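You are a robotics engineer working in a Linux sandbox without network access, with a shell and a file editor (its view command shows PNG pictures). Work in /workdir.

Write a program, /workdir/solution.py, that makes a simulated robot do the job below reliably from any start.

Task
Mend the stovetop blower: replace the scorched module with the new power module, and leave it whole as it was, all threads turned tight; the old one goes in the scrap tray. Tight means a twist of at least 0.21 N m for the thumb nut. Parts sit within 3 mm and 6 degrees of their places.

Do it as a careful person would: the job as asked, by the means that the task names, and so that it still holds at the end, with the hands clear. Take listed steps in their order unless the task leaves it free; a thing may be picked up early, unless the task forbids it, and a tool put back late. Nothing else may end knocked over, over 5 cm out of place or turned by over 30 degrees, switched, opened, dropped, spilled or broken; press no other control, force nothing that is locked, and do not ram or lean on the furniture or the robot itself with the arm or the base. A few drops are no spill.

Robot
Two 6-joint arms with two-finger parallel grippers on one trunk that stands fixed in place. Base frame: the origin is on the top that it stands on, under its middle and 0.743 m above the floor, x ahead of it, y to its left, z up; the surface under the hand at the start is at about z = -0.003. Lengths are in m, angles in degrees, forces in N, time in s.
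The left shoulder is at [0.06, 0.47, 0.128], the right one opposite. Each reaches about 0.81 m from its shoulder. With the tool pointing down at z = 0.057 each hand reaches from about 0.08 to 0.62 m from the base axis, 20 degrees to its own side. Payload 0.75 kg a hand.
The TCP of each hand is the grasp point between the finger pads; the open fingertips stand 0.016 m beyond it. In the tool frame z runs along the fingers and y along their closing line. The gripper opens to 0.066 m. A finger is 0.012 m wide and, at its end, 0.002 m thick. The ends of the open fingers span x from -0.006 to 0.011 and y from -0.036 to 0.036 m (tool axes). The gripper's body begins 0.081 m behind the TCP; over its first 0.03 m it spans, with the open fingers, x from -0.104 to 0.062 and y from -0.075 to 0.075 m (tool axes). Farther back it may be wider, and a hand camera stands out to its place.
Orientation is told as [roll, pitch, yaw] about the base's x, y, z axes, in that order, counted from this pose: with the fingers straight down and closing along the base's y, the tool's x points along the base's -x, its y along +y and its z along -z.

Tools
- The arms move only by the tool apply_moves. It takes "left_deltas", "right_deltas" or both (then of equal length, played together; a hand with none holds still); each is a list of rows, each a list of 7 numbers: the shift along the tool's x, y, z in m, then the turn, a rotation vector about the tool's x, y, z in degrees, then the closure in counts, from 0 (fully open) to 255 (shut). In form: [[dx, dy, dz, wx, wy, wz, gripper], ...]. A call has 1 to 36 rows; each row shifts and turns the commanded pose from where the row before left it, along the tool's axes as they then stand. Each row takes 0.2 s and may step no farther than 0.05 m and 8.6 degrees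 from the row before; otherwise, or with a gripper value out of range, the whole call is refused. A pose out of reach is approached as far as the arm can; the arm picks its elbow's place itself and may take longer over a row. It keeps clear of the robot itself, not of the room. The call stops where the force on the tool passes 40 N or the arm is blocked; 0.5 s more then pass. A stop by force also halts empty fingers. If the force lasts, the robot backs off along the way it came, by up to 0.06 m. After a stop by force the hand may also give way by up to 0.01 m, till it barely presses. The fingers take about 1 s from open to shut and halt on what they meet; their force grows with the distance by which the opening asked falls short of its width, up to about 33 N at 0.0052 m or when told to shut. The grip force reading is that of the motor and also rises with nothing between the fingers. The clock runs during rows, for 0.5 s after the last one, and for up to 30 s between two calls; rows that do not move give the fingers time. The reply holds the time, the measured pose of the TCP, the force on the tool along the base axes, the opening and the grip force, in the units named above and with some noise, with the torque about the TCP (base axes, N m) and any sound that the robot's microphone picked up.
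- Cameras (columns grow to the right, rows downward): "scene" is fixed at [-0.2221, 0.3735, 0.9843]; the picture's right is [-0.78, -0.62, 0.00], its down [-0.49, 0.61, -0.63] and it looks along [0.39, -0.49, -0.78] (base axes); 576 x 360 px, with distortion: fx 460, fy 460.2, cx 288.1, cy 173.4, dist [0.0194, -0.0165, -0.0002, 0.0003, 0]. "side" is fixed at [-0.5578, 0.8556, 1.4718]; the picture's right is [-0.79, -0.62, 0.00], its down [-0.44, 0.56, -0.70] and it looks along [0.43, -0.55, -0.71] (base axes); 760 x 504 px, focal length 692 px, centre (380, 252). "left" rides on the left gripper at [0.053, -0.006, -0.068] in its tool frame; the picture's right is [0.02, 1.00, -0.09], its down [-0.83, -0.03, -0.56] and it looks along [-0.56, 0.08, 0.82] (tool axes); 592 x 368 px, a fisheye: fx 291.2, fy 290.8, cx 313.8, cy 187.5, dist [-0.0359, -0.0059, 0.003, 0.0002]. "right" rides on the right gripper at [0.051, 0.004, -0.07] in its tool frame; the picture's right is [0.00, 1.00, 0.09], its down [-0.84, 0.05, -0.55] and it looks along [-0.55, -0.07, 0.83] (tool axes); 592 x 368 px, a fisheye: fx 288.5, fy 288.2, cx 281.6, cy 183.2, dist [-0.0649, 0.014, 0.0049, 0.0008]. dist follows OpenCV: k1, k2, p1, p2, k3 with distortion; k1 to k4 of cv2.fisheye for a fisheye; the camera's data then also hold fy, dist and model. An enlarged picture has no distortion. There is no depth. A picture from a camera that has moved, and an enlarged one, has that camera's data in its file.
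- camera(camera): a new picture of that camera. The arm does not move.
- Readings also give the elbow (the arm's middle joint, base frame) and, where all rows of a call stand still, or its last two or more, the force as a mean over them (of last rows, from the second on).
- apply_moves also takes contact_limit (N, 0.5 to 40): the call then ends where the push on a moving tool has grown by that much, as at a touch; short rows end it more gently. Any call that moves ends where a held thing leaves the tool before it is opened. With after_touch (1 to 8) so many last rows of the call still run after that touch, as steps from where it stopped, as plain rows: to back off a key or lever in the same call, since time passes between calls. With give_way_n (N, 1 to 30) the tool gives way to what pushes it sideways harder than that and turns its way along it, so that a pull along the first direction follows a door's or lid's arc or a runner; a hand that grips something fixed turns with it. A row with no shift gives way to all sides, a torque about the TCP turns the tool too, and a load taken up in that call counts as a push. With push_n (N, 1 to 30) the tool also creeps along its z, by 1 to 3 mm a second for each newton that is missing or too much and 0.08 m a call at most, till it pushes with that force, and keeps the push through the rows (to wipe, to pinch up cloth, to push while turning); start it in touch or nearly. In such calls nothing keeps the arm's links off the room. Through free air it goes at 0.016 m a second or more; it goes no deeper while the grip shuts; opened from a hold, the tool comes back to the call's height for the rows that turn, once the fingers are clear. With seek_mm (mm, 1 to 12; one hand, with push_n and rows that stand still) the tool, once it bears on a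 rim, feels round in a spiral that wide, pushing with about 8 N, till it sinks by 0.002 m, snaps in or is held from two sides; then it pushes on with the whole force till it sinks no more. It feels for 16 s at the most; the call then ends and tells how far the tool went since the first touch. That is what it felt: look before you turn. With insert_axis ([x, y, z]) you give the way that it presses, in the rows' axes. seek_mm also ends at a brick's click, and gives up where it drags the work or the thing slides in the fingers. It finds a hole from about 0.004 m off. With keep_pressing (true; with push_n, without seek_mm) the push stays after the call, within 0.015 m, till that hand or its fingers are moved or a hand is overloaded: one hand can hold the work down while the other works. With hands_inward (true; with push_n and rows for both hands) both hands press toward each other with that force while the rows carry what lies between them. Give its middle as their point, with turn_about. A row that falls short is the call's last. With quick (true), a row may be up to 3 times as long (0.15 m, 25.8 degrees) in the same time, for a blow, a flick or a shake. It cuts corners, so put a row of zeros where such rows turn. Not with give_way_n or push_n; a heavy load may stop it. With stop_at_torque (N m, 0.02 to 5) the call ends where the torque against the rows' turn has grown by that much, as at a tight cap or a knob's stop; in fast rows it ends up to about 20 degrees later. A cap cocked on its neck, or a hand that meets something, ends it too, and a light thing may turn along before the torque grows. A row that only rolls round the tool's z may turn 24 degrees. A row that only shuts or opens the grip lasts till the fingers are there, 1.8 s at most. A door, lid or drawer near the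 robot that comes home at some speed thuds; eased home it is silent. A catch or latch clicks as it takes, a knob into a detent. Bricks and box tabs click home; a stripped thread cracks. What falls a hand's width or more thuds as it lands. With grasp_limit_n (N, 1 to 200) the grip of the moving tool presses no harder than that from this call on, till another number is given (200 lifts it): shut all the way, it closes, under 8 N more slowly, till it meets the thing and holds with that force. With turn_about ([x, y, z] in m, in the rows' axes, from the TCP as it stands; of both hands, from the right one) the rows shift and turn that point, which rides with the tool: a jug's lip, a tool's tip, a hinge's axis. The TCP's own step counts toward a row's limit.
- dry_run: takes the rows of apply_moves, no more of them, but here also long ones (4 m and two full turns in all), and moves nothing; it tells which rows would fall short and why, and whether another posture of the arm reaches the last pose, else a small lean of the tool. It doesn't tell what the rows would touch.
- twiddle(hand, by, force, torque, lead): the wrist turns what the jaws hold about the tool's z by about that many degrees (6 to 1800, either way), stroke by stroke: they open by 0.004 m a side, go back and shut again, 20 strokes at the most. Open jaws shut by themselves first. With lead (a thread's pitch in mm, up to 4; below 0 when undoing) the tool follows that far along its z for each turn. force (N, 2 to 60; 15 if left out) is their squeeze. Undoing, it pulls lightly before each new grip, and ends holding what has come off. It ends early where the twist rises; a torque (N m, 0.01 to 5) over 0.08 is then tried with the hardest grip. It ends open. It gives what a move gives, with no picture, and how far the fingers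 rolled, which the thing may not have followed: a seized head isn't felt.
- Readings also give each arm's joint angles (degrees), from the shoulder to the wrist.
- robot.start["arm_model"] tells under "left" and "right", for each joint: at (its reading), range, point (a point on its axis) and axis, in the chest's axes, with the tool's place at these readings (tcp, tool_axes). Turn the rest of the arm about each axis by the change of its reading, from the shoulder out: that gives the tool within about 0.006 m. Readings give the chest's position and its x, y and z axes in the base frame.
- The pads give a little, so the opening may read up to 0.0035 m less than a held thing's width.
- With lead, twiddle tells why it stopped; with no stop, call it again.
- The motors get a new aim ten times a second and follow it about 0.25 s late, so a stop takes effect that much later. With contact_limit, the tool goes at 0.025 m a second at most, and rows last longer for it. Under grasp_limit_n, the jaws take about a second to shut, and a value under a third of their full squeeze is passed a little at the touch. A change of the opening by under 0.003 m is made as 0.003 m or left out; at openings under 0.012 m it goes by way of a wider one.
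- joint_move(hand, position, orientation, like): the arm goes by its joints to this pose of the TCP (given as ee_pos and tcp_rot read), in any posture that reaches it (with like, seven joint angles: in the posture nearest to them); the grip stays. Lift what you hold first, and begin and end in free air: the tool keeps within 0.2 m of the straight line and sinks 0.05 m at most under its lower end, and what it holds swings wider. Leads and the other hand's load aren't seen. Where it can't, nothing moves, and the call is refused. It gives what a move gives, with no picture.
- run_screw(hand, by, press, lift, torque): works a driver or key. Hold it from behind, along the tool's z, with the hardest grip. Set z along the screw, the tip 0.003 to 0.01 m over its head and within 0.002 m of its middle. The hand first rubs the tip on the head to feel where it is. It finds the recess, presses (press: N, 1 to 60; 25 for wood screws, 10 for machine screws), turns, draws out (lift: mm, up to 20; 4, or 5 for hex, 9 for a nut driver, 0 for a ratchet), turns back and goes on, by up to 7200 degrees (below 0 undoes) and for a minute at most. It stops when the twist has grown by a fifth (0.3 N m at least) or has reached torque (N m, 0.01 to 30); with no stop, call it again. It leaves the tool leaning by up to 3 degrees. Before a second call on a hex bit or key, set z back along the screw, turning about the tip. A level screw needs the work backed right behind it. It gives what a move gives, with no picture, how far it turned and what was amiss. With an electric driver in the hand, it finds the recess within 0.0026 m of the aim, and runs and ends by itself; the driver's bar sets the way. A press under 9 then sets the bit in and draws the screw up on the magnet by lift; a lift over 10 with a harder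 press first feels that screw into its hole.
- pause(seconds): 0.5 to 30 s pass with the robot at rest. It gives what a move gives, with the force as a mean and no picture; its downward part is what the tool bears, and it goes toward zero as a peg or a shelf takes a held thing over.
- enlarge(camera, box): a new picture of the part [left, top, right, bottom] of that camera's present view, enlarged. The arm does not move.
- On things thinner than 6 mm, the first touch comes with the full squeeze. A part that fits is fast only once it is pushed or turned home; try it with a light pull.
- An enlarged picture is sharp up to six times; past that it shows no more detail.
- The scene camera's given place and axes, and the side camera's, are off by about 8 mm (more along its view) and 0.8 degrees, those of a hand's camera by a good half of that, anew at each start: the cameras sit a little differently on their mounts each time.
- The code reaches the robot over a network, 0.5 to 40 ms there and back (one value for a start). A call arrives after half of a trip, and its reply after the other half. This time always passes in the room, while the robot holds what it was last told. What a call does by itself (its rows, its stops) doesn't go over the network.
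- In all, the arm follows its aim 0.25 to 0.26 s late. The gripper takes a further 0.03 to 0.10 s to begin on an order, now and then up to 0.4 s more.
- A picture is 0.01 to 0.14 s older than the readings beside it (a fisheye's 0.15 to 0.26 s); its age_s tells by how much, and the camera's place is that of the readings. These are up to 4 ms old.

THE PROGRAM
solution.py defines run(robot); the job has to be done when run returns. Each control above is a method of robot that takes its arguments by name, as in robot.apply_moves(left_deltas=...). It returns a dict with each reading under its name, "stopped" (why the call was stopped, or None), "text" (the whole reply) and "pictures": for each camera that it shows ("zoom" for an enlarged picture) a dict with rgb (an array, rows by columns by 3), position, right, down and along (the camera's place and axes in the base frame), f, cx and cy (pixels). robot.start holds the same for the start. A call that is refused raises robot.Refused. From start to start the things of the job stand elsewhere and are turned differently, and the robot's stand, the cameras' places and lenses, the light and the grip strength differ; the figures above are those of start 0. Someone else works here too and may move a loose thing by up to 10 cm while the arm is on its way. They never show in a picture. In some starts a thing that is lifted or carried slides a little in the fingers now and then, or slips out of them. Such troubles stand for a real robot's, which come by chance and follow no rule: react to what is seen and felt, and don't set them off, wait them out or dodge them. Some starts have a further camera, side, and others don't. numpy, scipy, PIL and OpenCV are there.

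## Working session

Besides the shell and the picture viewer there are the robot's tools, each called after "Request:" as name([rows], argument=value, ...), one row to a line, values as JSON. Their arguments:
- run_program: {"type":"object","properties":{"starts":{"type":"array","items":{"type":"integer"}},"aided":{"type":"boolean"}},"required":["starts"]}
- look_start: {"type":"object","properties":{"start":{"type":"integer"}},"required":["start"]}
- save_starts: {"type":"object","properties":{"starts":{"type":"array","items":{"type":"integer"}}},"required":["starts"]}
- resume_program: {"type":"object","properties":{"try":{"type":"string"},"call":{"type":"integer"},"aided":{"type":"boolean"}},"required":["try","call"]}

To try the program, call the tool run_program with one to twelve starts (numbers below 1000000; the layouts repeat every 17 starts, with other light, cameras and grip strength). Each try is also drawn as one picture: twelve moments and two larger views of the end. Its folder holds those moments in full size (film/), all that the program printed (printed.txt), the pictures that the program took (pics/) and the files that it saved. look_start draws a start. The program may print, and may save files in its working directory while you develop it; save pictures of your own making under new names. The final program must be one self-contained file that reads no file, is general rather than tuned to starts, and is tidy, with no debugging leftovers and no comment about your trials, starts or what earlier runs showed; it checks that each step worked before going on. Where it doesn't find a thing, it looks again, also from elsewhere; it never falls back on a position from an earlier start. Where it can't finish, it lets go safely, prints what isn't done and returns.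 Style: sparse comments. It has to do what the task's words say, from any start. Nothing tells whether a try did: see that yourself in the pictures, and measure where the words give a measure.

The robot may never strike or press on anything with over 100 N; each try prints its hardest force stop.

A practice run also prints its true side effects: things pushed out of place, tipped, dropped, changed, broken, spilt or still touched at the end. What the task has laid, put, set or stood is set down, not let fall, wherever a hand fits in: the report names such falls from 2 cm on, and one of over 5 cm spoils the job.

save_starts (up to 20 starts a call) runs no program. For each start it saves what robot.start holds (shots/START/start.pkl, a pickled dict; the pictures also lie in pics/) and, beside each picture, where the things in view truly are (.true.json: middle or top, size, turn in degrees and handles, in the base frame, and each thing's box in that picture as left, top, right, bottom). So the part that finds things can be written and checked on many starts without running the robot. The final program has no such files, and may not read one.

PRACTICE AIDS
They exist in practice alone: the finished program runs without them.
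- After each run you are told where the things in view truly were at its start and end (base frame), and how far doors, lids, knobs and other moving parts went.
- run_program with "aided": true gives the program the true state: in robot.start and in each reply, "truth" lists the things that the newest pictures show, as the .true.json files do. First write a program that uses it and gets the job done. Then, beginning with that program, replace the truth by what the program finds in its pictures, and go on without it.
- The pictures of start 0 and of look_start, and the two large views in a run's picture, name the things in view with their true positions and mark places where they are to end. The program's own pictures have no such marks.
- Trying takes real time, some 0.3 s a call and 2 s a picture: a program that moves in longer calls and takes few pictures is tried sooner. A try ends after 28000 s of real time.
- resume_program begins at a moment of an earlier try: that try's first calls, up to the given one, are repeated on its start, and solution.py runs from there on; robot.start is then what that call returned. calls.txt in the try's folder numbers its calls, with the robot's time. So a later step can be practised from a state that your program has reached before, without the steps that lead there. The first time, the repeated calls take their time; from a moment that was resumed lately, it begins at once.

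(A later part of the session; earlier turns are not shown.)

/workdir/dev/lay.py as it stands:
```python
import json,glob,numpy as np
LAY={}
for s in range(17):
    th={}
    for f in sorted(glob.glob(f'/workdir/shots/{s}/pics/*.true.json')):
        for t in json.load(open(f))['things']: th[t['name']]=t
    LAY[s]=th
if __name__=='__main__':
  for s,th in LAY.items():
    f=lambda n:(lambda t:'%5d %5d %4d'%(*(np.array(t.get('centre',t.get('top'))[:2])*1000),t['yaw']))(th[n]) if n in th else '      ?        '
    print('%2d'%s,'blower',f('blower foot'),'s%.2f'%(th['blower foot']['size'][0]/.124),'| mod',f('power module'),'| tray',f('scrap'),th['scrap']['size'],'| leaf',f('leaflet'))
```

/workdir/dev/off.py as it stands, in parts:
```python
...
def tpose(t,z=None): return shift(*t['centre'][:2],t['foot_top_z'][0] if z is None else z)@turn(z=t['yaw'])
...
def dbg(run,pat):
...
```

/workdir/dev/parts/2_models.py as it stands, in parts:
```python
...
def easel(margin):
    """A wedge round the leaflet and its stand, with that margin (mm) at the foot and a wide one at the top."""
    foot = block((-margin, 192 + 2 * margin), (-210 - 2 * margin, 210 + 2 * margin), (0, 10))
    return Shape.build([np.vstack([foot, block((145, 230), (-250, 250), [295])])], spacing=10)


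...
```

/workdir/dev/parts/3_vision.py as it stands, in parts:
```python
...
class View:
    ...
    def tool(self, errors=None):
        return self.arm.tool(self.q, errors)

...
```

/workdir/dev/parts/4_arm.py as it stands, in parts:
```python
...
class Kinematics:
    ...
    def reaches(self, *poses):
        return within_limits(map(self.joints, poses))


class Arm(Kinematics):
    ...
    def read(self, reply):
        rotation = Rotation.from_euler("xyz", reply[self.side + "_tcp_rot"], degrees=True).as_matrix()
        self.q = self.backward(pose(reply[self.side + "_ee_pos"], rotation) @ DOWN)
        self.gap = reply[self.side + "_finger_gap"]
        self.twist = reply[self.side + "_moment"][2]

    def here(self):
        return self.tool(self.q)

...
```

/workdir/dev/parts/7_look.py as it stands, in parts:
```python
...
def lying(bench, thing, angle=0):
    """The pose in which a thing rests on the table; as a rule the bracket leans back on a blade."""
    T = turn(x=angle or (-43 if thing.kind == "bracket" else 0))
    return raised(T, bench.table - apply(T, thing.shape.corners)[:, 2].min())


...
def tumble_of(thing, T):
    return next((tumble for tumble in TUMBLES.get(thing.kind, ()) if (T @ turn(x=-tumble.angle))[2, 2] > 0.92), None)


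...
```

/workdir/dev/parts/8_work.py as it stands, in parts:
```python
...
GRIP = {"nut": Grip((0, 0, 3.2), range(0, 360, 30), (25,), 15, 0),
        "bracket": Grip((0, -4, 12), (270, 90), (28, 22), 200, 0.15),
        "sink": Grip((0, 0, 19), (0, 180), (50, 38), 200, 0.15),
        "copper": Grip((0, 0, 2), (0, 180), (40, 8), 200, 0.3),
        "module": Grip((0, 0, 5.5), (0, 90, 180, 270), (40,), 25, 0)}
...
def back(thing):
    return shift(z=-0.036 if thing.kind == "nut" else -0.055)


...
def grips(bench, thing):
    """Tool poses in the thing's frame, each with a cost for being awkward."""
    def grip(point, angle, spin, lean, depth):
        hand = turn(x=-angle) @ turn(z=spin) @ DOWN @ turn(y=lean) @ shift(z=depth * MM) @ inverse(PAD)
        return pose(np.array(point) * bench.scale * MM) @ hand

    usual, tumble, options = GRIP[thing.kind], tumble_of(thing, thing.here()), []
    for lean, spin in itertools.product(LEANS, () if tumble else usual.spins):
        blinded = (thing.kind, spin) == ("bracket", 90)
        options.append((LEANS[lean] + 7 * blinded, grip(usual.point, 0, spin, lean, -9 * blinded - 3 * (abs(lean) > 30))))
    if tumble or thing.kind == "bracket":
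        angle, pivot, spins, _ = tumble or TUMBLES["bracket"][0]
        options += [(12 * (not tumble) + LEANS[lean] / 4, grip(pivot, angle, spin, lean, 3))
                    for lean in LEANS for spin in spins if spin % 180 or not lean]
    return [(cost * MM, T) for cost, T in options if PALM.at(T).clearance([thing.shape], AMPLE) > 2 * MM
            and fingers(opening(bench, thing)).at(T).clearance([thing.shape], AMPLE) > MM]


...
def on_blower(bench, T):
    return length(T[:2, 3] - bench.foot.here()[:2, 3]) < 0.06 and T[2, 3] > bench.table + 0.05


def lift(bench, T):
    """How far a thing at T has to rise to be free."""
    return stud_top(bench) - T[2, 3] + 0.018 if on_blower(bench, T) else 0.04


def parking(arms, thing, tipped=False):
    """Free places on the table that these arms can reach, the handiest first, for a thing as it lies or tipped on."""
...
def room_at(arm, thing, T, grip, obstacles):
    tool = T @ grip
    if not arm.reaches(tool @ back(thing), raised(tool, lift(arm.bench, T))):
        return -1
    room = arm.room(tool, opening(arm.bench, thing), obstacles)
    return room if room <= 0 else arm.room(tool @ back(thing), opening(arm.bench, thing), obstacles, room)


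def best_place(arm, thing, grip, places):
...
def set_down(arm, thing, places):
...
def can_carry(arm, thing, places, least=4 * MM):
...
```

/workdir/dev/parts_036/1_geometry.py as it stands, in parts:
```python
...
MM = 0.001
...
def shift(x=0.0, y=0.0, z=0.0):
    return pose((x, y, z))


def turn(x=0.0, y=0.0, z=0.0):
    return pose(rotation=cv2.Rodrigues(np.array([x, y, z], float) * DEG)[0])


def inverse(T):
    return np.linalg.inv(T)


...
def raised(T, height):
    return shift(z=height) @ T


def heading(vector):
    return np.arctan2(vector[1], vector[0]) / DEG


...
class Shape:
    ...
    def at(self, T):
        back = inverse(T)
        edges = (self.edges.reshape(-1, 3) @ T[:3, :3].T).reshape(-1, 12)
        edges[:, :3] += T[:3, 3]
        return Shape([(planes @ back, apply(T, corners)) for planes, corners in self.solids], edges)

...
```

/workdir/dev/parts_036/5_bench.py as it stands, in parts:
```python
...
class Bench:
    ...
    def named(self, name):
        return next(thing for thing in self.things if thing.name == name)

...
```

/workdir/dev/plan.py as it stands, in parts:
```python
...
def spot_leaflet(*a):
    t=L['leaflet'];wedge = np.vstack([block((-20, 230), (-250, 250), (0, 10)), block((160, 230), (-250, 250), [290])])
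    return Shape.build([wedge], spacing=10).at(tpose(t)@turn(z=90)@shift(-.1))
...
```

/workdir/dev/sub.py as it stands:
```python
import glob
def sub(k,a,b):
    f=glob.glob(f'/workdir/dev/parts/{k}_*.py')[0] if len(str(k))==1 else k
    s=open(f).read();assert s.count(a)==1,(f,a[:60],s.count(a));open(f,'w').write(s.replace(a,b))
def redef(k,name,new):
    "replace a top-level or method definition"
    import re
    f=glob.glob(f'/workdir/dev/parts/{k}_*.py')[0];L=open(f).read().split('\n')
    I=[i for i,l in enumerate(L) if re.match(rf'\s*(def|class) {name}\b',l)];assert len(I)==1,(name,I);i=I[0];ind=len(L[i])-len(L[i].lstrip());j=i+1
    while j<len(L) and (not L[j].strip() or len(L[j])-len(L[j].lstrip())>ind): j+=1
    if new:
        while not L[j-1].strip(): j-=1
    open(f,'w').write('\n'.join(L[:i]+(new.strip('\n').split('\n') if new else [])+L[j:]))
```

```bash
cd /workdir; cp -r dev/parts dev/parts_043; cp solution.py dev/sol_043.py; for d in runs/043_*; do case $d in *156|*153) ;; *) rm -rf $d/pics;; esac; done; du -sh . ; ls runs/043_start156; ls runs/043_start156/pics | sed -n '1,8p'; ls runs/043_start156/pics | wc -l; grep -v -E "(apply_moves|enlarge|camera)$" runs/043_start156/calls.txt | cut -c1-200 | head -30
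```

```text
1.9G	.
calls.txt
film
film.png
pics
printed.txt
solution.py
000_left.json
000_left.png
000_right.json
000_right.png
000_scene.json
000_scene.png
000_side.json
000_side.png
986
1 1.1 s joint_move
2 2.2 s joint_move
150 404.8 s joint_move
923 1854.0 s joint_move
1079 2135.5 s joint_move
1708 3350.5 s joint_move
1781 3527.6 s joint_move
```

View /workdir/runs/043_start156/film.png

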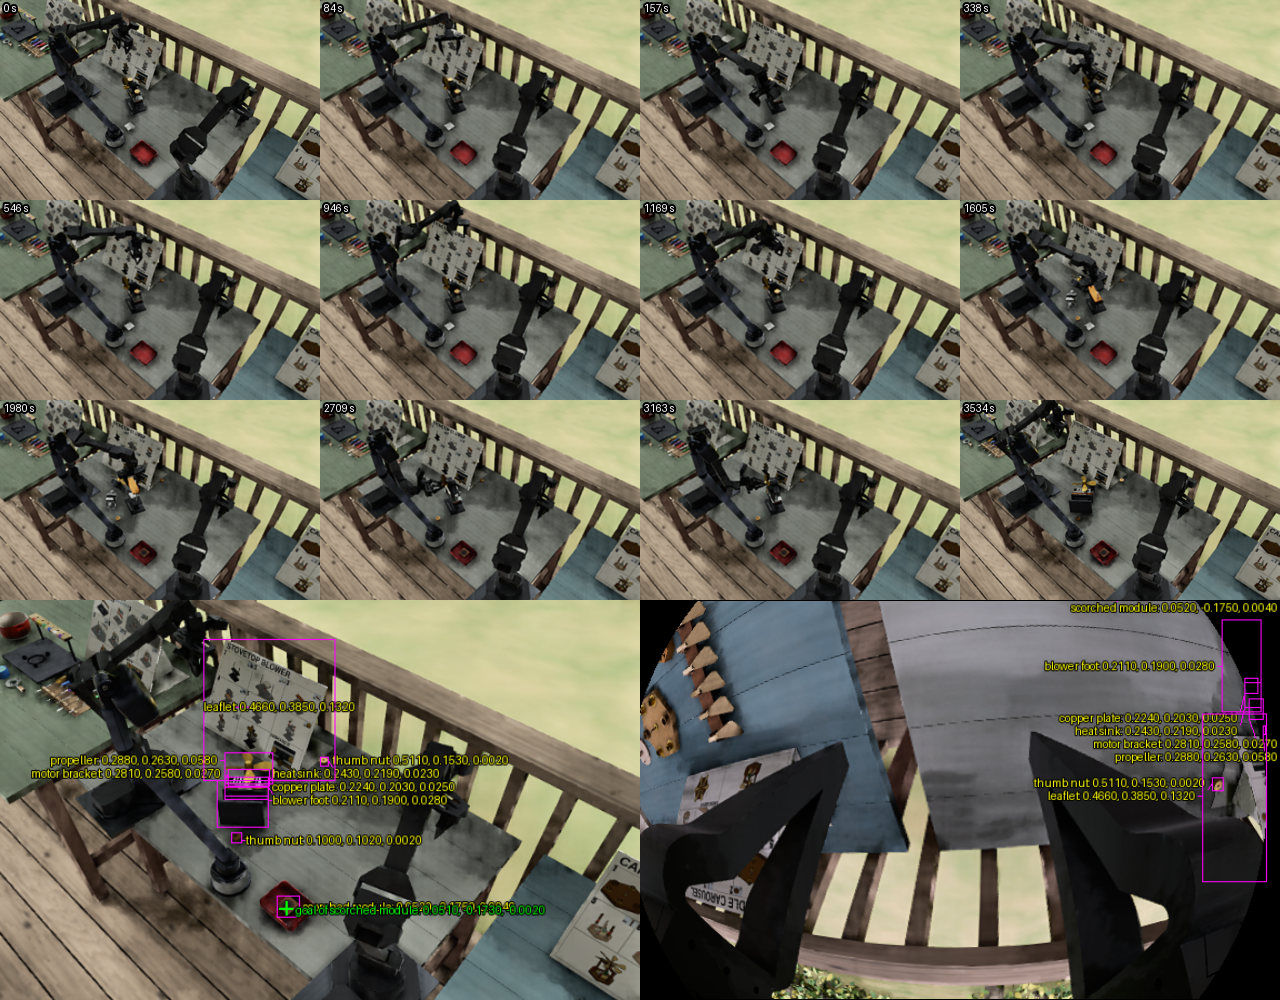

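```bash
cd /workdir; cat mont.py; python3 - <<'E'
import glob,re
L=[l.split() for l in open('runs/043_start156/calls.txt')]
P=[(int(l[0]),float(l[1]),l[3]) for l in L if l[3] in('enlarge','camera')]
F=sorted(glob.glob('runs/043_start156/pics/*.png'),key=lambda f:int(f.split('/')[-1].split('_')[0]))
F=[f for f in F if not f.split('/')[-1].startswith('000')]
print(len(P),len(F));print(F[:3],F[-3:])
print([(f.split('/')[-1].split('_')[0],p[0],int(p[1])) for f,p in zip(F,P) if p[0]>1200])
E
```

```text
import sys
from PIL import Image
def mont(files,out,cols=3,scale=1.0):
    ims=[Image.open(f).convert('RGB') for f in files]
    ims=[i.resize((int(i.width*scale),int(i.height*scale)),Image.LANCZOS) for i in ims]
    w=max(i.width for i in ims);h=max(i.height for i in ims)
    rows=(len(ims)+cols-1)//cols
    m=Image.new('RGB',(w*min(cols,len(ims)),h*rows))
    for k,i in enumerate(ims): m.paste(i,(w*(k%cols),h*(k//cols)))
    m.save(out)
if __name__=='__main__':
    mont(sys.argv[3:],'pics/m.png',int(sys.argv[1]),float(sys.argv[2]))
489 489
['runs/043_start156/pics/005_left.png', 'runs/043_start156/pics/007_left.png', 'runs/043_start156/pics/010_left.png'] ['runs/043_start156/pics/1851_zoom.png', 'runs/043_start156/pics/1852_zoom.png', 'runs/043_start156/pics/1854_zoom.png']
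[('1270', 1203, 2417), ('1279', 1212, 2433), ('1283', 1215, 2446), ('1284', 1216, 2447), ('1306', 1238, 2489), ('1308', 1240, 2491), ('1329', 1261, 2532), ('1331', 1263, 2534), ('1349', 1281, 2569), ('1352', 1283, 2571), ('1380', 1311, 2627), ('1382', 1313, 2629), ('1397', 1328, 2656), ('1399', 1330, 2659), ('1411', 1342, 2680), ('1413', 1344, 2682), ('1435', 1365, 2723), ('1437', 1367, 2725), ('1463', 1393, 2776), ('1465', 1395, 2778), ('1481', 1411, 2808), ('1483', 1413, 2810), ('1485', 1415, 2812), ('1509', 1438, 2857), ('1511', 1440, 2859), ('1525', 1454, 2885), ('1527', 1456, 2887), ('1551', 1480, 2934), ('1553', 1482, 2936), ('1578', 1507, 2985), ('1580', 1509, 2987), ('1594', 1522, 3010), ('1596', 1524, 3012), ('1608', 1536, 3034), ('1610', 1538, 3036), ('1611', 1539, 3036), ('1613', 1541, 3039), ('1614', 1542, 3040), ('1642', 1570, 3095), ('1644', 1572, 3097), ('1659', 1587, 3125), ('1660', 1588, 3125), ('1662', 1590, 3128), ('1663', 1591, 3129), ('1682', 1609, 3164), ('1683', 1610, 3164), ('1685', 1612, 3167), ('1686', 1613, 3168), ('1711', 1638, 3218), ('1712', 1639, 3218), ('1714', 1641, 3221), ('1732', 1659, 3255), ('1733', 1660, 3256), ('1735', 1662, 3259), ('1753', 1680, 3293), ('1755', 1682, 3295), ('1756', 1683, 3295), ('1775', 1701, 3331), ('1776', 1702, 3331), ('1778', 1704, 3334), ('1786', 1712, 3359), ('1788', 1714, 3365), ('1790', 1716, 3369), ('1792', 1718, 3379), ('1795', 1721, 3393), ('1797', 1723, 3399), ('1799', 1725, 3405), ('1801', 1727, 3409), ('1803', 1729, 3419), ('1805', 1731, 3425), ('1816', 1742, 3446), ('1817', 1743, 3446), ('1820', 1746, 3460), ('1821', 1747, 3461), ('1822', 1748, 3462), ('1851', 1776, 3518), ('1852', 1777, 3518), ('1854', 1779, 3522)]
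```

```bash
cd /workdir; cat > pm_ <<'E'
#!/usr/bin/env python3
# pm_ RUN COLS SIZE n,n,n : montage of the program's own pictures
import sys,glob,cv2,numpy as np
r,c,s=sys.argv[1],int(sys.argv[2]),int(sys.argv[3]);I=[]
for n in sys.argv[4].split(','):
    im=cv2.imread(glob.glob(f'/workdir/runs/{r}/pics/{int(n):03d}_*.png')[0]);im=(255*(im/np.percentile(im,97)).clip(0,1)**.7).astype('u1')
    im=cv2.resize(im,(s,s),interpolation=cv2.INTER_AREA);cv2.putText(im,n,(4,18),0,.6,(0,255,255),2);I.append(im)
I+=[0*I[0]]*(-len(I)%c)
cv2.imwrite('/workdir/pics/m.png',np.vstack([np.hstack(I[k:k+c]) for k in range(0,len(I),c)]))
E
chmod +x pm_; ./pm_ 043_start156 6 260 1270,1279,1283,1284,1306,1308,1329,1349,1380,1397,1411,1435,1463,1481,1509,1551,1594,1608,1610,1613,1614,1642,1659,1682,1711,1732,1753,1775,1778,1786
```

```text
(no output)
```

View /workdir/pics/m.png

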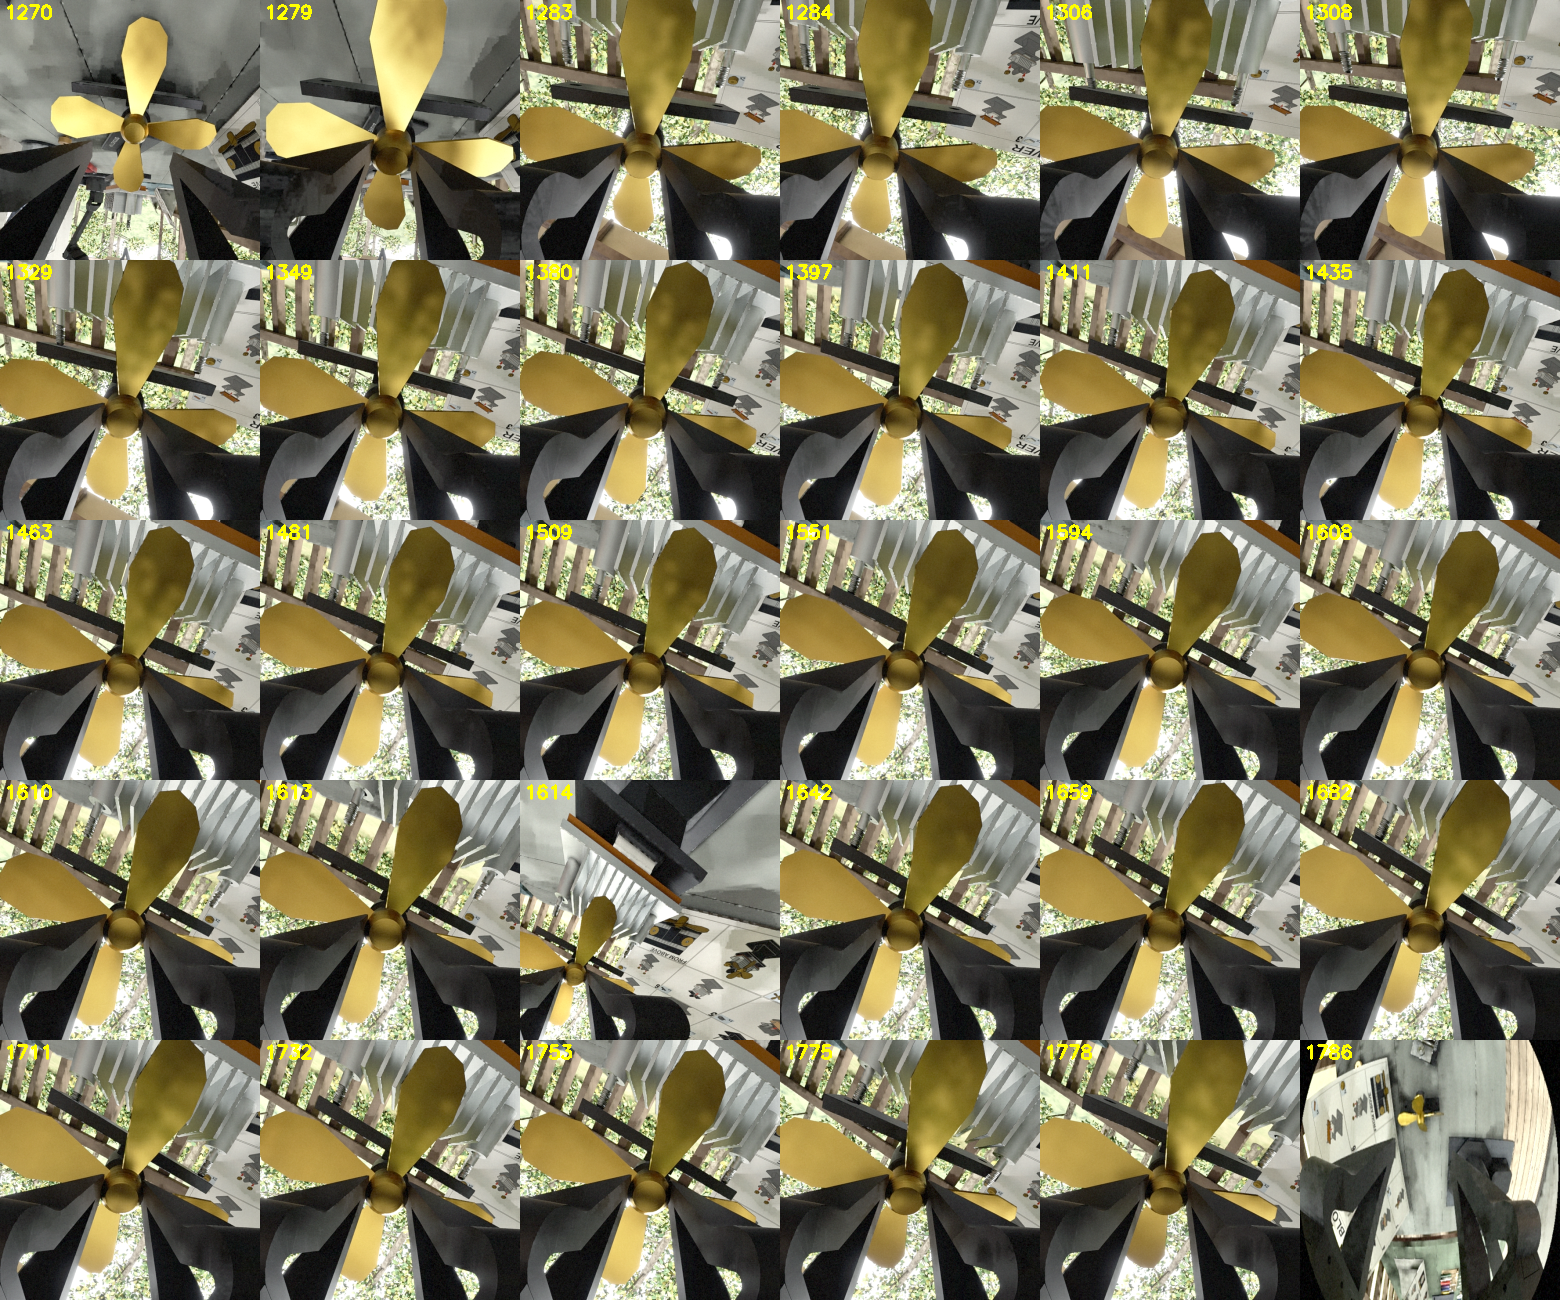

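```bash
cd /workdir; python3 - <<'E'
import glob,re
for r,a,b in(('043_start156',690,1203),('043_start153',330,470)):
    L=[l.split() for l in open(f'runs/{r}/calls.txt')]
    P=[(int(l[0]),float(l[1]),l[3]) for l in L if l[3] in('enlarge','camera')]
    F=sorted(glob.glob(f'runs/{r}/pics/*.png'),key=lambda f:int(f.split('/')[-1].split('_')[0]))
    F=[f for f in F if not f.split('/')[-1].startswith('000')]
    print(' '.join('%s%s@%d'%(f.split('/')[-1].split('_')[0],f.split('_')[-1][0],p[1]) for f,p in zip(F,P) if a<p[0]<b))
E
ls runs/043_start156/film
```

```text
751z@1386 759z@1407 766z@1418 769z@1431 773z@1444 775z@1447 785z@1463 786z@1463 788z@1465 789z@1465 791z@1467 794z@1479 801z@1489 804z@1498 814z@1516 818z@1526 826z@1538 830z@1549 838z@1565 840z@1571 847z@1582 850z@1589 866z@1615 868z@1621 875z@1632 878z@1641 882z@1653 889z@1668 891z@1675 898z@1685 903z@1699 918z@1726 920z@1730 927z@1740 929z@1743 933z@1756 941z@1770 943z@1776 944z@1776 946z@1780 966z@1814 969z@1820 979z@1838 981z@1846 983z@1849 989z@1861 991l@1865 993l@1869 995l@1875 998z@1879 1000z@1881 1002z@1883 1004z@1888 1006z@1889 1008z@1892 1011z@1895 1017z@1906 1020z@1915 1028l@1929 1030l@1933 1032l@1938 1034z@1943 1037z@1947 1045z@1961 1047z@1967 1049z@1969 1051z@1972 1057z@1979 1059z@1982 1066z@1993 1069z@2000 1075z@2009 1077z@2016 1079z@2019 1081z@2021 1095z@2047 1097z@2050 1099z@2052 1101z@2055 1115z@2082 1118z@2085 1120z@2088 1127z@2100 1130z@2108 1142z@2131 1149l@2145 1151l@2148 1153l@2154 1155z@2164 1157z@2166 1159z@2168 1161z@2178 1164z@2185 1173z@2199 1174z@2200 1176z@2208 1183z@2219 1186z@2229 1193z@2241 1196z@2254 1197z@2255 1198z@2256 1219z@2296 1220z@2297 1222z@2300 1224z@2304 1225z@2304 1251z@2354 1252z@2354 1254z@2357 1261l@2384 1263l@2390 1265l@2394 1267z@2404
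383z@834 385z@837 389z@850 398z@867 400l@869 402l@873 405l@879 408z@889 411z@894 420z@911 422z@914 429z@925 434z@938 440z@948 442z@956 443z@956 445z@960 462z@987 465z@995 472z@1007 474z@1012 476z@1015 478z@1017 487z@1031 489z@1033 496z@1045 499z@1051 505z@1061 508z@1070 510z@1073 512z@1075
00_0s.png
01_84s.png
02_157s.png
03_338s.png
04_546s.png
05_946s.png
06_1169s.png
07_1605s.png
08_1980s.png
09_2709s.png
10_3163s.png
11_3534s.png
```

```bash
cd /workdir; ./pm_ 043_start153 6 260 389,398,400,408,411,420; cp pics/m.png pics/a.png; ./pm_ 043_start156 6 260 766,979,983,998,1017,1020,1130,1142,1149,1161,1164,1173,1196,1254,1261,1263,1265,1267; python3 -c "
import cv2,numpy as np;cv2.imwrite('pics/m.png',np.vstack([cv2.imread('pics/a.png'),cv2.imread('pics/m.png')]))"
```

```text
(no output)
```

View /workdir/pics/m.png

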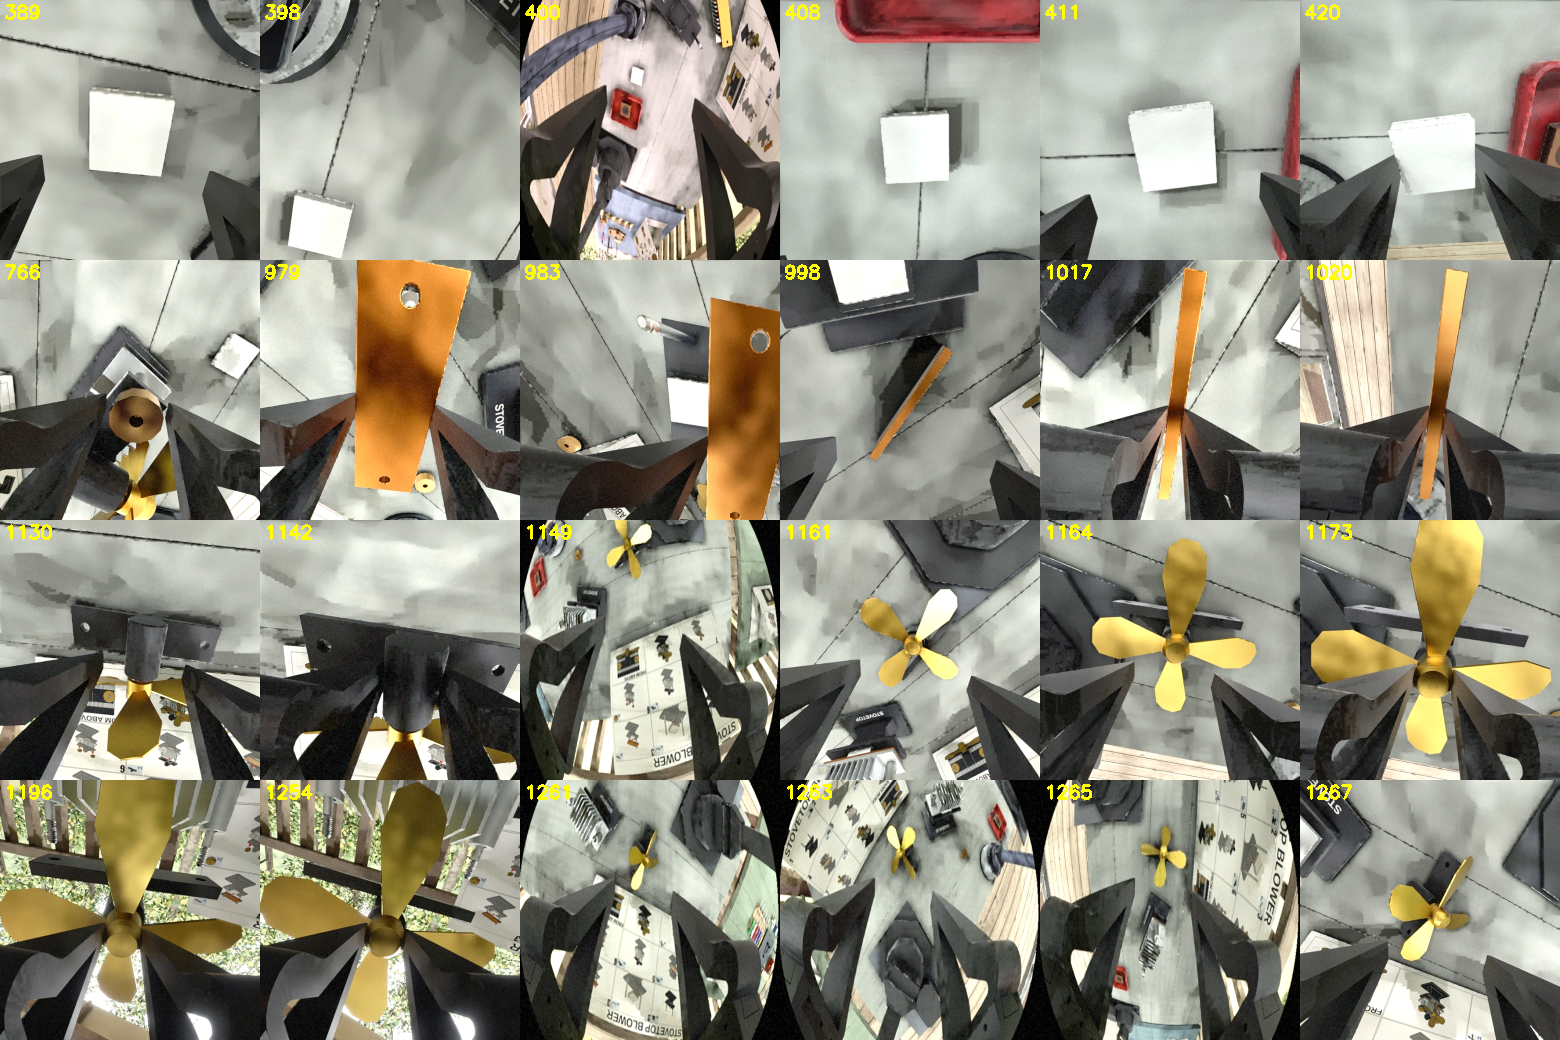

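```bash
cd /workdir; rm -rf runs/043_start153/pics; cd dev; cat plan4.py; grep -n "grips(" parts/*.py; cat inject.py
```

```text
# tumbled / displaced parts: plan4.py LAYOUTS
src=open('plan.py').read().split("for k in map(int,sys.argv")[0];exec(src)
import copy,os
_search=search
NEXT={('nut',25):0,('nut',102):90,('bracket',5):0,('sink',50):0,('sink',125):90,('copper',55):0,('module',45):0}
def search(b,t,v=None):
    if v: return _search(b,t,v)
    T=t.here();a=heading([T[2,2],T[2,1]]);key=min((k for k in NEXT if k[0]==t.kind),key=lambda k:abs(k[1]-a))
    t.place(shift(*T[:2,3])@turn(z=heading(T[:2,0]))@lying(b,t,NEXT[key]))
CASES={'motor bracket':[0,-90,85],'heat sink':[0,90,180],'copper plate':[0],'power module':[0],'first nut':[0,41,90,180]}
for k in map(int,sys.argv[1:]):
    L=LAY[k];OUT=[];job=Job(Fake(k));rng=np.random.default_rng(k+int(os.environ.get('SEED',0)))
    while job.steps:
        lab,act,sub_=job.steps.pop(0)
        if act is put_on:
          for ang in CASES.get(sub_.name,[]):
            for a in job.bench.arms: a.robot=None
            b=copy.deepcopy(job.bench);t=b.named(sub_.name);OUT=[];t0=time.time();home=t.here()[:2,3]
            for a in b.arms: a.q=a.joints(a.home);a.away=False
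            for n in range(2000):
                p=home+(b.foot.here()[:2,3]-home)*rng.uniform(0,1)**2+rng.normal(0,.025+n*1e-4,2)
                t.place(shift(*p)@turn(z=heading(t.here()[:2,0])+rng.normal(0,35 if t.kind!='nut' else 200))@lying(b,t,ang))
                if t.body().clearance(b.bodies([t]),.02)>.012 and length(p-b.foot.here()[:2,3])>.07: break
            try: put_on(b,t);r='ok'
            except Trouble as e: r='FAIL '+str(e)+' '+str([f.name for f in traceback.extract_tb(e.__traceback__)][2:])
            print(k,t.kind,ang,(p*100).round(),int(time.time()-t0),' '.join(OUT).replace('/0','').replace(' >','>'),r,flush=True)
        act(job.bench,sub_)
parts/8_work.py:38:def grips(bench, thing):
parts/8_work.py:131:    for cost, grip in grips(arm.bench, thing):
parts/8_work.py:295:    fitting = (grip for _, grip in grips(bench, thing) if best_place(taker, thing, grip, places)[0] > 6 * MM)
parts/8_work.py:309:    plain = [grip for cost, grip in grips(bench, thing) if cost < 5 * MM]

# ---- practice only: opens the jaws during some carries, to test the recovery
RNG=np.random.default_rng(int(os.getcwd().split('start')[-1])*7+int(os.getcwd().split('/')[-1][:3]));FUSE=[None];DROPS=[0];P_DROP=0.22;MAX_DROPS=3
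_take=take_up
def take_up(arm,thing):
    FUSE[0]=None
    if RNG.random()<P_DROP and DROPS[0]<MAX_DROPS and arm.bench.outlook==0: FUSE[0]=int(RNG.integers(8,48))
    _take(arm,thing)
_play=Arm.play
def play(s,rows,**k):
    held=s.bench.carried_by(s)
    if FUSE[0] is None or not held or s.closure!=255: return _play(s,rows,**k)
    if len(rows)<FUSE[0]:
        FUSE[0]-=len(rows);return _play(s,rows,**k)
    n=FUSE[0];FUSE[0]=None;DROPS[0]+=1
    _play(s,rows[:n]);_play(s,s.jaw_rows(min(OPEN,s.gap+.012),4));_play(s,s.jaw_rows(0,3));s.jump(s.q)
    note('INJECT',held[0].name,held[0].here()[:3,3]*1e3,s.gap*1e3);print('inject',REC.n,held[0].name,(held[0].here()[:3,3]*1e3).round())
    raise Trouble('injected')
Arm.play=play
_confirm=confirm
def confirm(bench,thing,T):
    r=_confirm(bench,thing,T)
    if thing.lost:
        tr=[t for t in REC.last.get('truth') or [] if 'centre' in t]
        if tr:
            c=thing.body().centre;t=min(tr,key=lambda t:length(np.array(t['centre'])-c));note('truth',r,t['name'],np.array(t['centre'])*1e3,np.array(t['size'])*1e3,'mine',c*1e3,thing.here()[2,:3]*10)
    return r
```

```bash
cd /workdir/dev; python3 - <<'E'
from sub import *
sub(8,'''    if not arm.reaches(tool @ back(thing), raised(tool, lift(arm.bench, T))):
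        return -1
''','''    too_flat = on_blower(arm.bench, T) and tool[2, 2] > -0.65
    if too_flat or not arm.reaches(tool @ back(thing), raised(tool, lift(arm.bench, T))):
        return -1
''')
E
cat > t12.py <<'E'
from off import *
for name,J,x in dbg('039_start25','0189_confirm'):
    b=J.bench;br=b.named('motor bracket')
    print([(round(c*1e3),round(np.degrees(np.arccos(-g[2,2])))) for c,g in grips(b,br)])
    v,n,T=x;print((inverse(b.foot.here())@T).round(3),b.scale)
E
python3 t12.py; cd ..; ./sh_ 3 0.7 039_start25:169,181,189; tail -3 runs/039_start25/printed.txt | cut -c1-200; cd dev; (timeout 500 python3 plan4.py 20 2>&1 | cut -c1-200)
```

```text
[(0, 0), (7, 0), (9, 8), (2, 8), (12, 16), (5, 16), (14, 25), (8, 25), (18, 35), (11, 35), (18, 45), (12, 45), (12, 90), (12, 90), (13, 82), (13, 98), (13, 98), (13, 82), (13, 74), (13, 106), (13, 106), (13, 74), (14, 65), (14, 115), (14, 115), (14, 65), (15, 55), (15, 125), (15, 125), (15, 55), (15, 45), (15, 135), (15, 135), (15, 45)]
[[-0.993  0.115 -0.002 -0.026]
 [ 0.115  0.993 -0.003 -0.004]
 [ 0.002 -0.003 -1.     0.157]
 [ 0.     0.     0.     1.   ]] 0.992266803670149
3
Mishap: the hand can't get at the first nut
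Not done: take the first nut off; take the second nut off; take the motor bracket off; take the heat sink off; take the copper plate off; scrap the scorched module; put the power module on; put the co
192 calls 492 s
Traceback (most recent call last):
  File "/workdir/dev/plan4.py", line 12, in <module>
    L=LAY[k];OUT=[];job=Job(Fake(k));rng=np.random.default_rng(k+int(os.environ.get('SEED',0)))
      ~~~^^^
KeyError: 20
```

View /workdir/pics/m.png

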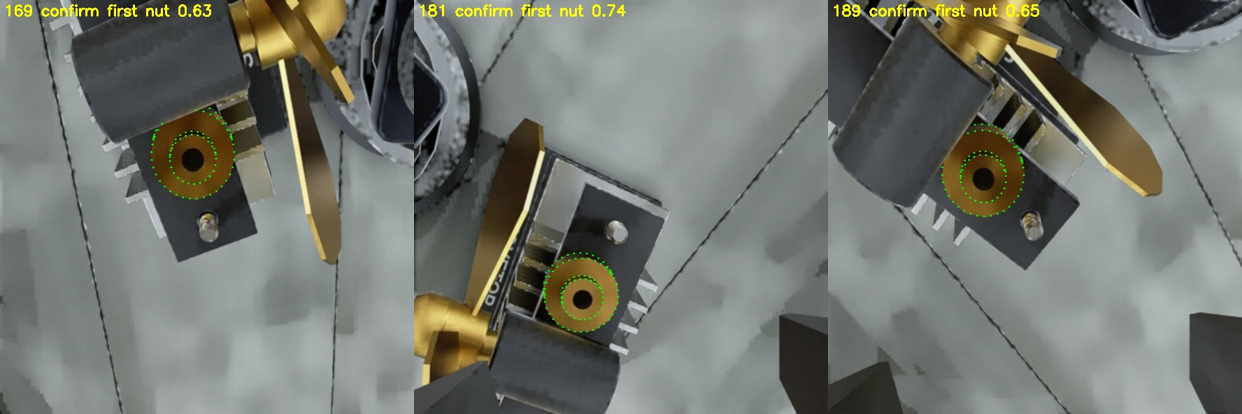

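```bash
cd /workdir/dev; (timeout 560 python3 plan4.py 3 6 2>&1 | cut -c1-200 > /tmp/a.txt &  timeout 560 python3 plan4.py 12 15 2>&1 | cut -c1-200 > /tmp/b.txt; wait); cat /tmp/a.txt /tmp/b.txt
```

```text
Traceback (most recent call last):
ValueError: not enough values to unpack (expected 2, got 0)

During handling of the above exception, another exception occurred:

Traceback (most recent call last):
  File "/workdir/dev/plan4.py", line 27, in <module>
    act(job.bench,sub_)
    ~~~^^^^^^^^^^^^^^^^
  File "/workdir/dev/parts/z_job.py", line 116, in survey
    bench.fixtures.append(easel(20).at(spot_leaflet(views, bench.table, bench.bodies())))
                          ~~~~~~~~~~~~^^^^^^^^^^^^^^^^^^^^^^^^^^^^^^^^^^^^^^^^^^^^^^^^^^
  File "/workdir/dev/parts/1_geometry.py", line 132, in at
    back = inverse(T)
  File "/workdir/dev/parts/1_geometry.py", line 47, in inverse
    return np.linalg.inv(T)
           ~~~~~~~~~~~~~^^^
numpy.linalg.LinAlgError: 0-dimensional array given. Array must be at least two-dimensional
Traceback (most recent call last):
ValueError: not enough values to unpack (expected 2, got 0)

During handling of the above exception, another exception occurred:

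Traceback (most recent call last):
  File "/workdir/dev/plan4.py", line 27, in <module>
    act(job.bench,sub_)
    ~~~^^^^^^^^^^^^^^^^
  File "/workdir/dev/parts/z_job.py", line 116, in survey
    bench.fixtures.append(easel(20).at(spot_leaflet(views, bench.table, bench.bodies())))
                          ~~~~~~~~~~~~^^^^^^^^^^^^^^^^^^^^^^^^^^^^^^^^^^^^^^^^^^^^^^^^^^
  File "/workdir/dev/parts/1_geometry.py", line 132, in at
    back = inverse(T)
  File "/workdir/dev/parts/1_geometry.py", line 47, in inverse
    return np.linalg.inv(T)
           ~~~~~~~~~~~~~^^^
numpy.linalg.LinAlgError: 0-dimensional array given. Array must be at least two-dimensional
```

```bash
cd /workdir/dev; cat plan.py | cut -c1-260
```

```text
exec(open('off.py').read())
from lay import LAY
import traceback
class Fake:
    Refused=KeyError
    def __init__(s,k): s.start=pickle.load(open(f'/workdir/shots/{k}/start.pkl','rb'))
def follow(s,path,free=True):
    bad=[q for q in path if ((q<JOINT_LOW-3)|(q>JOINT_HIGH+3)).any()]
    if bad: print('   LIMIT',bad[0].round())
    s.q=s.aim=path[-1]
Arm.follow=follow;Arm.jump=lambda s,q:follow(s,[q])
def jaws(s,g,sq=None): s.gap=g or W[0];s.closure=0 if g else 255
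Arm.jaws=jaws;W=[0];Arm.trim=Arm.touch_down=Arm.relax=lambda *a:None
_pick=pick
def pick(a,t,p): W[0]=width(a.bench,t);_pick(a,t,p);L=inverse(t.local);OUT.append('%s%s:%d/%d@%d'%(a.side[0].upper(),t.name[:3],G[0],round(np.arccos(min(1,-L[2,2]))/DEG),100*a.span(t.here())))
def look(*a): return True
def misfit(*a): return np.zeros(6)
def thread_on(*a): pass
def run_down(b,n): s=Spanner(b,n);let_go(s.arm,n);return True
def snug(b,n): s=Spanner(b,n);_lg(s.arm,n);OUT.pop();return 2
def undo(b,n): s=Spanner(b,n);a=s.arm;n.local=raised(n.seat,.007);s.centre(.004);W[0]=width(a.bench,n);a.jaws(0);take_up(a,n)
def note(*a,**k):
    if a[0]=='grip': G[0]=a[2]
    if a[0]=='stroke room': OUT.append('s%d(%.1f)'%(a[1],a[2]))
G=[0];_lg=let_go
def let_go(a,t): OUT.append('>%d'%(100*a.span(t.here())));_lg(a,t)
Arm.zoom=Arm.glance=lambda *a:None
def find_blower(*v): return tpose(L['blower foot'])
def spot_leaflet(*a):
    t=L['leaflet'];wedge = np.vstack([block((-20, 230), (-250, 250), (0, 10)), block((160, 230), (-250, 250), [290])])
    return Shape.build([wedge], spacing=10).at(tpose(t)@turn(z=90)@shift(-.1))
def calibrate(a,v,T,s,k): a.doubt=2*MM;OUT.append(f'{a.side}{len(v)}');return T,L['blower foot']['size'][0]/.124
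def search(b,t,v=None):
    x=L['scrap'];t.place(tpose(L['power module']) if t.kind=='module' else shift(*x['top'][:2],b.table)@turn(z=x['yaw']));assert confirm(b,t,t.here())
def locate(b,v,t,T,r): return 1,T
ims=[]
def draw():
    im=np.full((280,440,3),255,'u1')
    for b in job.bench.bodies():
        for _,c in b.solids: cv2.polylines(im,[cv2.convexHull((np.c_[220-c[:,1]*400,240-c[:,0]*400]).astype('i4'))],True,(0,0,0))
    cv2.putText(im,str(k),(400,20),0,.7,(255,0,0));return im
for k in map(int,sys.argv[1:]):
    L=LAY[k];OUT=[];t=time.time();job=Job(Fake(k));im=None
    try:
        while job.steps:
            st=job.steps.pop(0)[1:];st[0](job.bench,st[1])
    except Trouble as e:
        tb=e.__traceback__
        while tb.tb_next: tb=tb.tb_next
        F=tb.tb_frame.f_locals;ims.append(draw())
        if 'ends' in F:
            a=F['self']
            for q in F['ends']: print('  ',a.side,q.round(),(a.tool(q)[:3,3]*1e3).round(),[round(1e3*F['clearance'](x)) for x in a.line(a.tool(q),a.via(a.tool(q),.3),.02)],a.joints(a.via(a.tool(q),.3)).round())
        OUT.append('FAIL '+st[0].__name__+' '+str(e)+' '+str([f.name for f in traceback.extract_tb(e.__traceback__)][2:]))
    print(k,int(time.time()-t),' '.join(OUT).replace('/0','').replace(' >','>'),flush=True)
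if ims: tile(ims,3,'/workdir/pics/m%s.png'%sys.argv[1])
```

```bash
cd /workdir/dev; python3 - <<'E'
s=open('plan.py').read()
a=s.index('def spot_leaflet');b=s.index('def calibrate')
s=s[:a]+'''def spot_leaflet(*a): return tpose(L['leaflet'])@turn(z=90)@shift(-.096)
def fit_leaflet(*a): return easel(5).at(spot_leaflet())
def feel_top(*a): return 0
def plausible(*a): return True
def lookalikes(*a): return []
'''+s[b:]
open('plan.py','w').write(s)
E
(timeout 560 python3 plan4.py 3 6 2>&1 | cut -c1-200 > /tmp/a.txt &  timeout 560 python3 plan4.py 12 15 2>&1 | cut -c1-200 > /tmp/b.txt; wait); tail -n 30 /tmp/a.txt /tmp/b.txt
```

```text
==> /tmp/a.txt <==
3 module 0 [11. -4.] 0 Lpow:8/8@50>39 ok
3 copper 0 [ 3. 25.] 0 Lcop:12@22>39 ok
3 sink 0 [13. 21.] 0 Lhea:15@26>39 ok
3 sink 90 [12. 17.] 0 Lhea:15/90@31>29 Lhea:14@29>39 ok
3 sink 180 [14. 22.] 0 Lhea:15/180@26>25 Lhea:15/90@25>31 Lhea:15@31>39 ok
3 bracket 0 [28. 28.] 0 Lmot:7@29>39 ok
3 bracket -90 [27. 29.] 7 Lmot:15/90@27>26 Lsec:15@29>39 Lmot:0/45@26>39 ok
3 bracket 85 [23. 31.] 0 Lmot:15/85@23>29 Lmot:15@29>39 ok
Traceback (most recent call last):
  File "/workdir/dev/plan4.py", line 27, in <module>
    act(job.bench,sub_)
    ~~~^^^^^^^^^^^^^^^^
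  File "/workdir/dev/parts/z_job.py", line 93, in put_on
    mount(porter(bench, thing, seats(bench, thing)), thing)
    ~~~~~^^^^^^^^^^^^^^^^^^^^^^^^^^^^^^^^^^^^^^^^^^^^^^^^^^
  File "/workdir/dev/parts/8_work.py", line 460, in mount
    raise Trouble(f"the {thing.name} sticks on its way down")
Trouble: the second nut sticks on its way down

==> /tmp/b.txt <==
12 module 0 [23. -8.] 0 Rpow:10@42>34 ok
12 copper 0 [ -6. -20.] 0 Rcop:12@29>34 ok
12 sink 0 [ -3. -25.] 0 Rhea:15@23>34 ok
12 sink 90 [  5. -26.] 4 Rsec:15@24>38 Rhea:15/90@20>21 Rhea:15@21>34 ok
12 sink 180 [  7. -28.] 0 Rhea:15/180@19>21 Rhea:15/90@21>21 Rhea:15@21>34 ok
12 bracket 0 [ 26. -19.] 0 Rmot:15@34>34 ok
12 bracket -90 [ 29. -15.] 9 Rmot:15/90@38>35 Rfir:10/8@28>25 Rmot:2/90@35>34 Rmot:15@34>34 ok
12 bracket 85 [ 23. -18.] 0 Rmot:15/85@33>38 Rmot:15@38>34 ok
Traceback (most recent call last):
  File "/workdir/dev/plan4.py", line 27, in <module>
    act(job.bench,sub_)
    ~~~^^^^^^^^^^^^^^^^
  File "/workdir/dev/parts/z_job.py", line 93, in put_on
    mount(porter(bench, thing, seats(bench, thing)), thing)
    ~~~~~^^^^^^^^^^^^^^^^^^^^^^^^^^^^^^^^^^^^^^^^^^^^^^^^^^
  File "/workdir/dev/parts/8_work.py", line 460, in mount
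    raise Trouble(f"the {thing.name} sticks on its way down")
Trouble: the second nut sticks on its way down
```

```bash
cd /workdir/dev; python3 - <<'E'
from sub import *
sub(8,"tool[2, 2] > -0.65","tool[2, 2] > -0.75")
sub(8,"def grips(bench, thing):","def grips(bench, thing, tumble):")
sub(8,"usual, tumble, options = GRIP[thing.kind], tumble_of(thing, thing.here()), []","usual, options = GRIP[thing.kind], []")
sub(8,"in grips(arm.bench, thing):","in grips(arm.bench, thing, tumble_of(thing, thing.here())):")
sub(8,"in grips(bench, thing) if cost","in grips(bench, thing, tumble_of(thing, thing.here())) if cost")
redef(8,'relay','''def stopovers(taker, thing, places, goals):
    """The first few of the places from which the taker can carry the thing on to one of the goals."""
    def handy(T):
        settled = shift(*T[:2, 3]) @ turn(z=heading(T[:2, 0])) @ lying(taker.bench, thing)
        return any(room_at(taker, thing, settled, grip, obstacles) > 8 * MM + cost / 2 for cost, grip in onward)

    obstacles, options = taker.obstacles([thing]), sorted(grips(taker.bench, thing, None), key=lambda option: option[0])
    fitting = ((cost, grip) for cost, grip in options if best_place(taker, thing, grip, goals)[0] > 5 * MM + cost)
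    onward = list(itertools.islice(fitting, 3))
    return list(itertools.islice(filter(handy, places), 150))


def relay(bench, thing, taker, places, least):
    """Moves a thing to where the taker can carry it on to one of the places; tells whether a hand could do so."""
    for giver in (taker.partner, taker):
        stops = stopovers(taker, thing, parking([giver, taker], thing), places)
        if can_carry(giver, thing, stops, least):
            set_down(giver, thing, stops)
            return True
    return False
''')
E
git diff --stat 2>/dev/null; grep -n "relay\|set_right" parts/*.py
```

```text
parts/8_work.py:302:def relay(bench, thing, taker, places, least):
parts/8_work.py:390:        if not relay(bench, thing, taker, places, least):
parts/8_work.py:395:def set_right(bench, thing):
parts/z_job.py:84:            set_right(bench, thing)
parts/z_job.py:92:        set_right(bench, thing)
```

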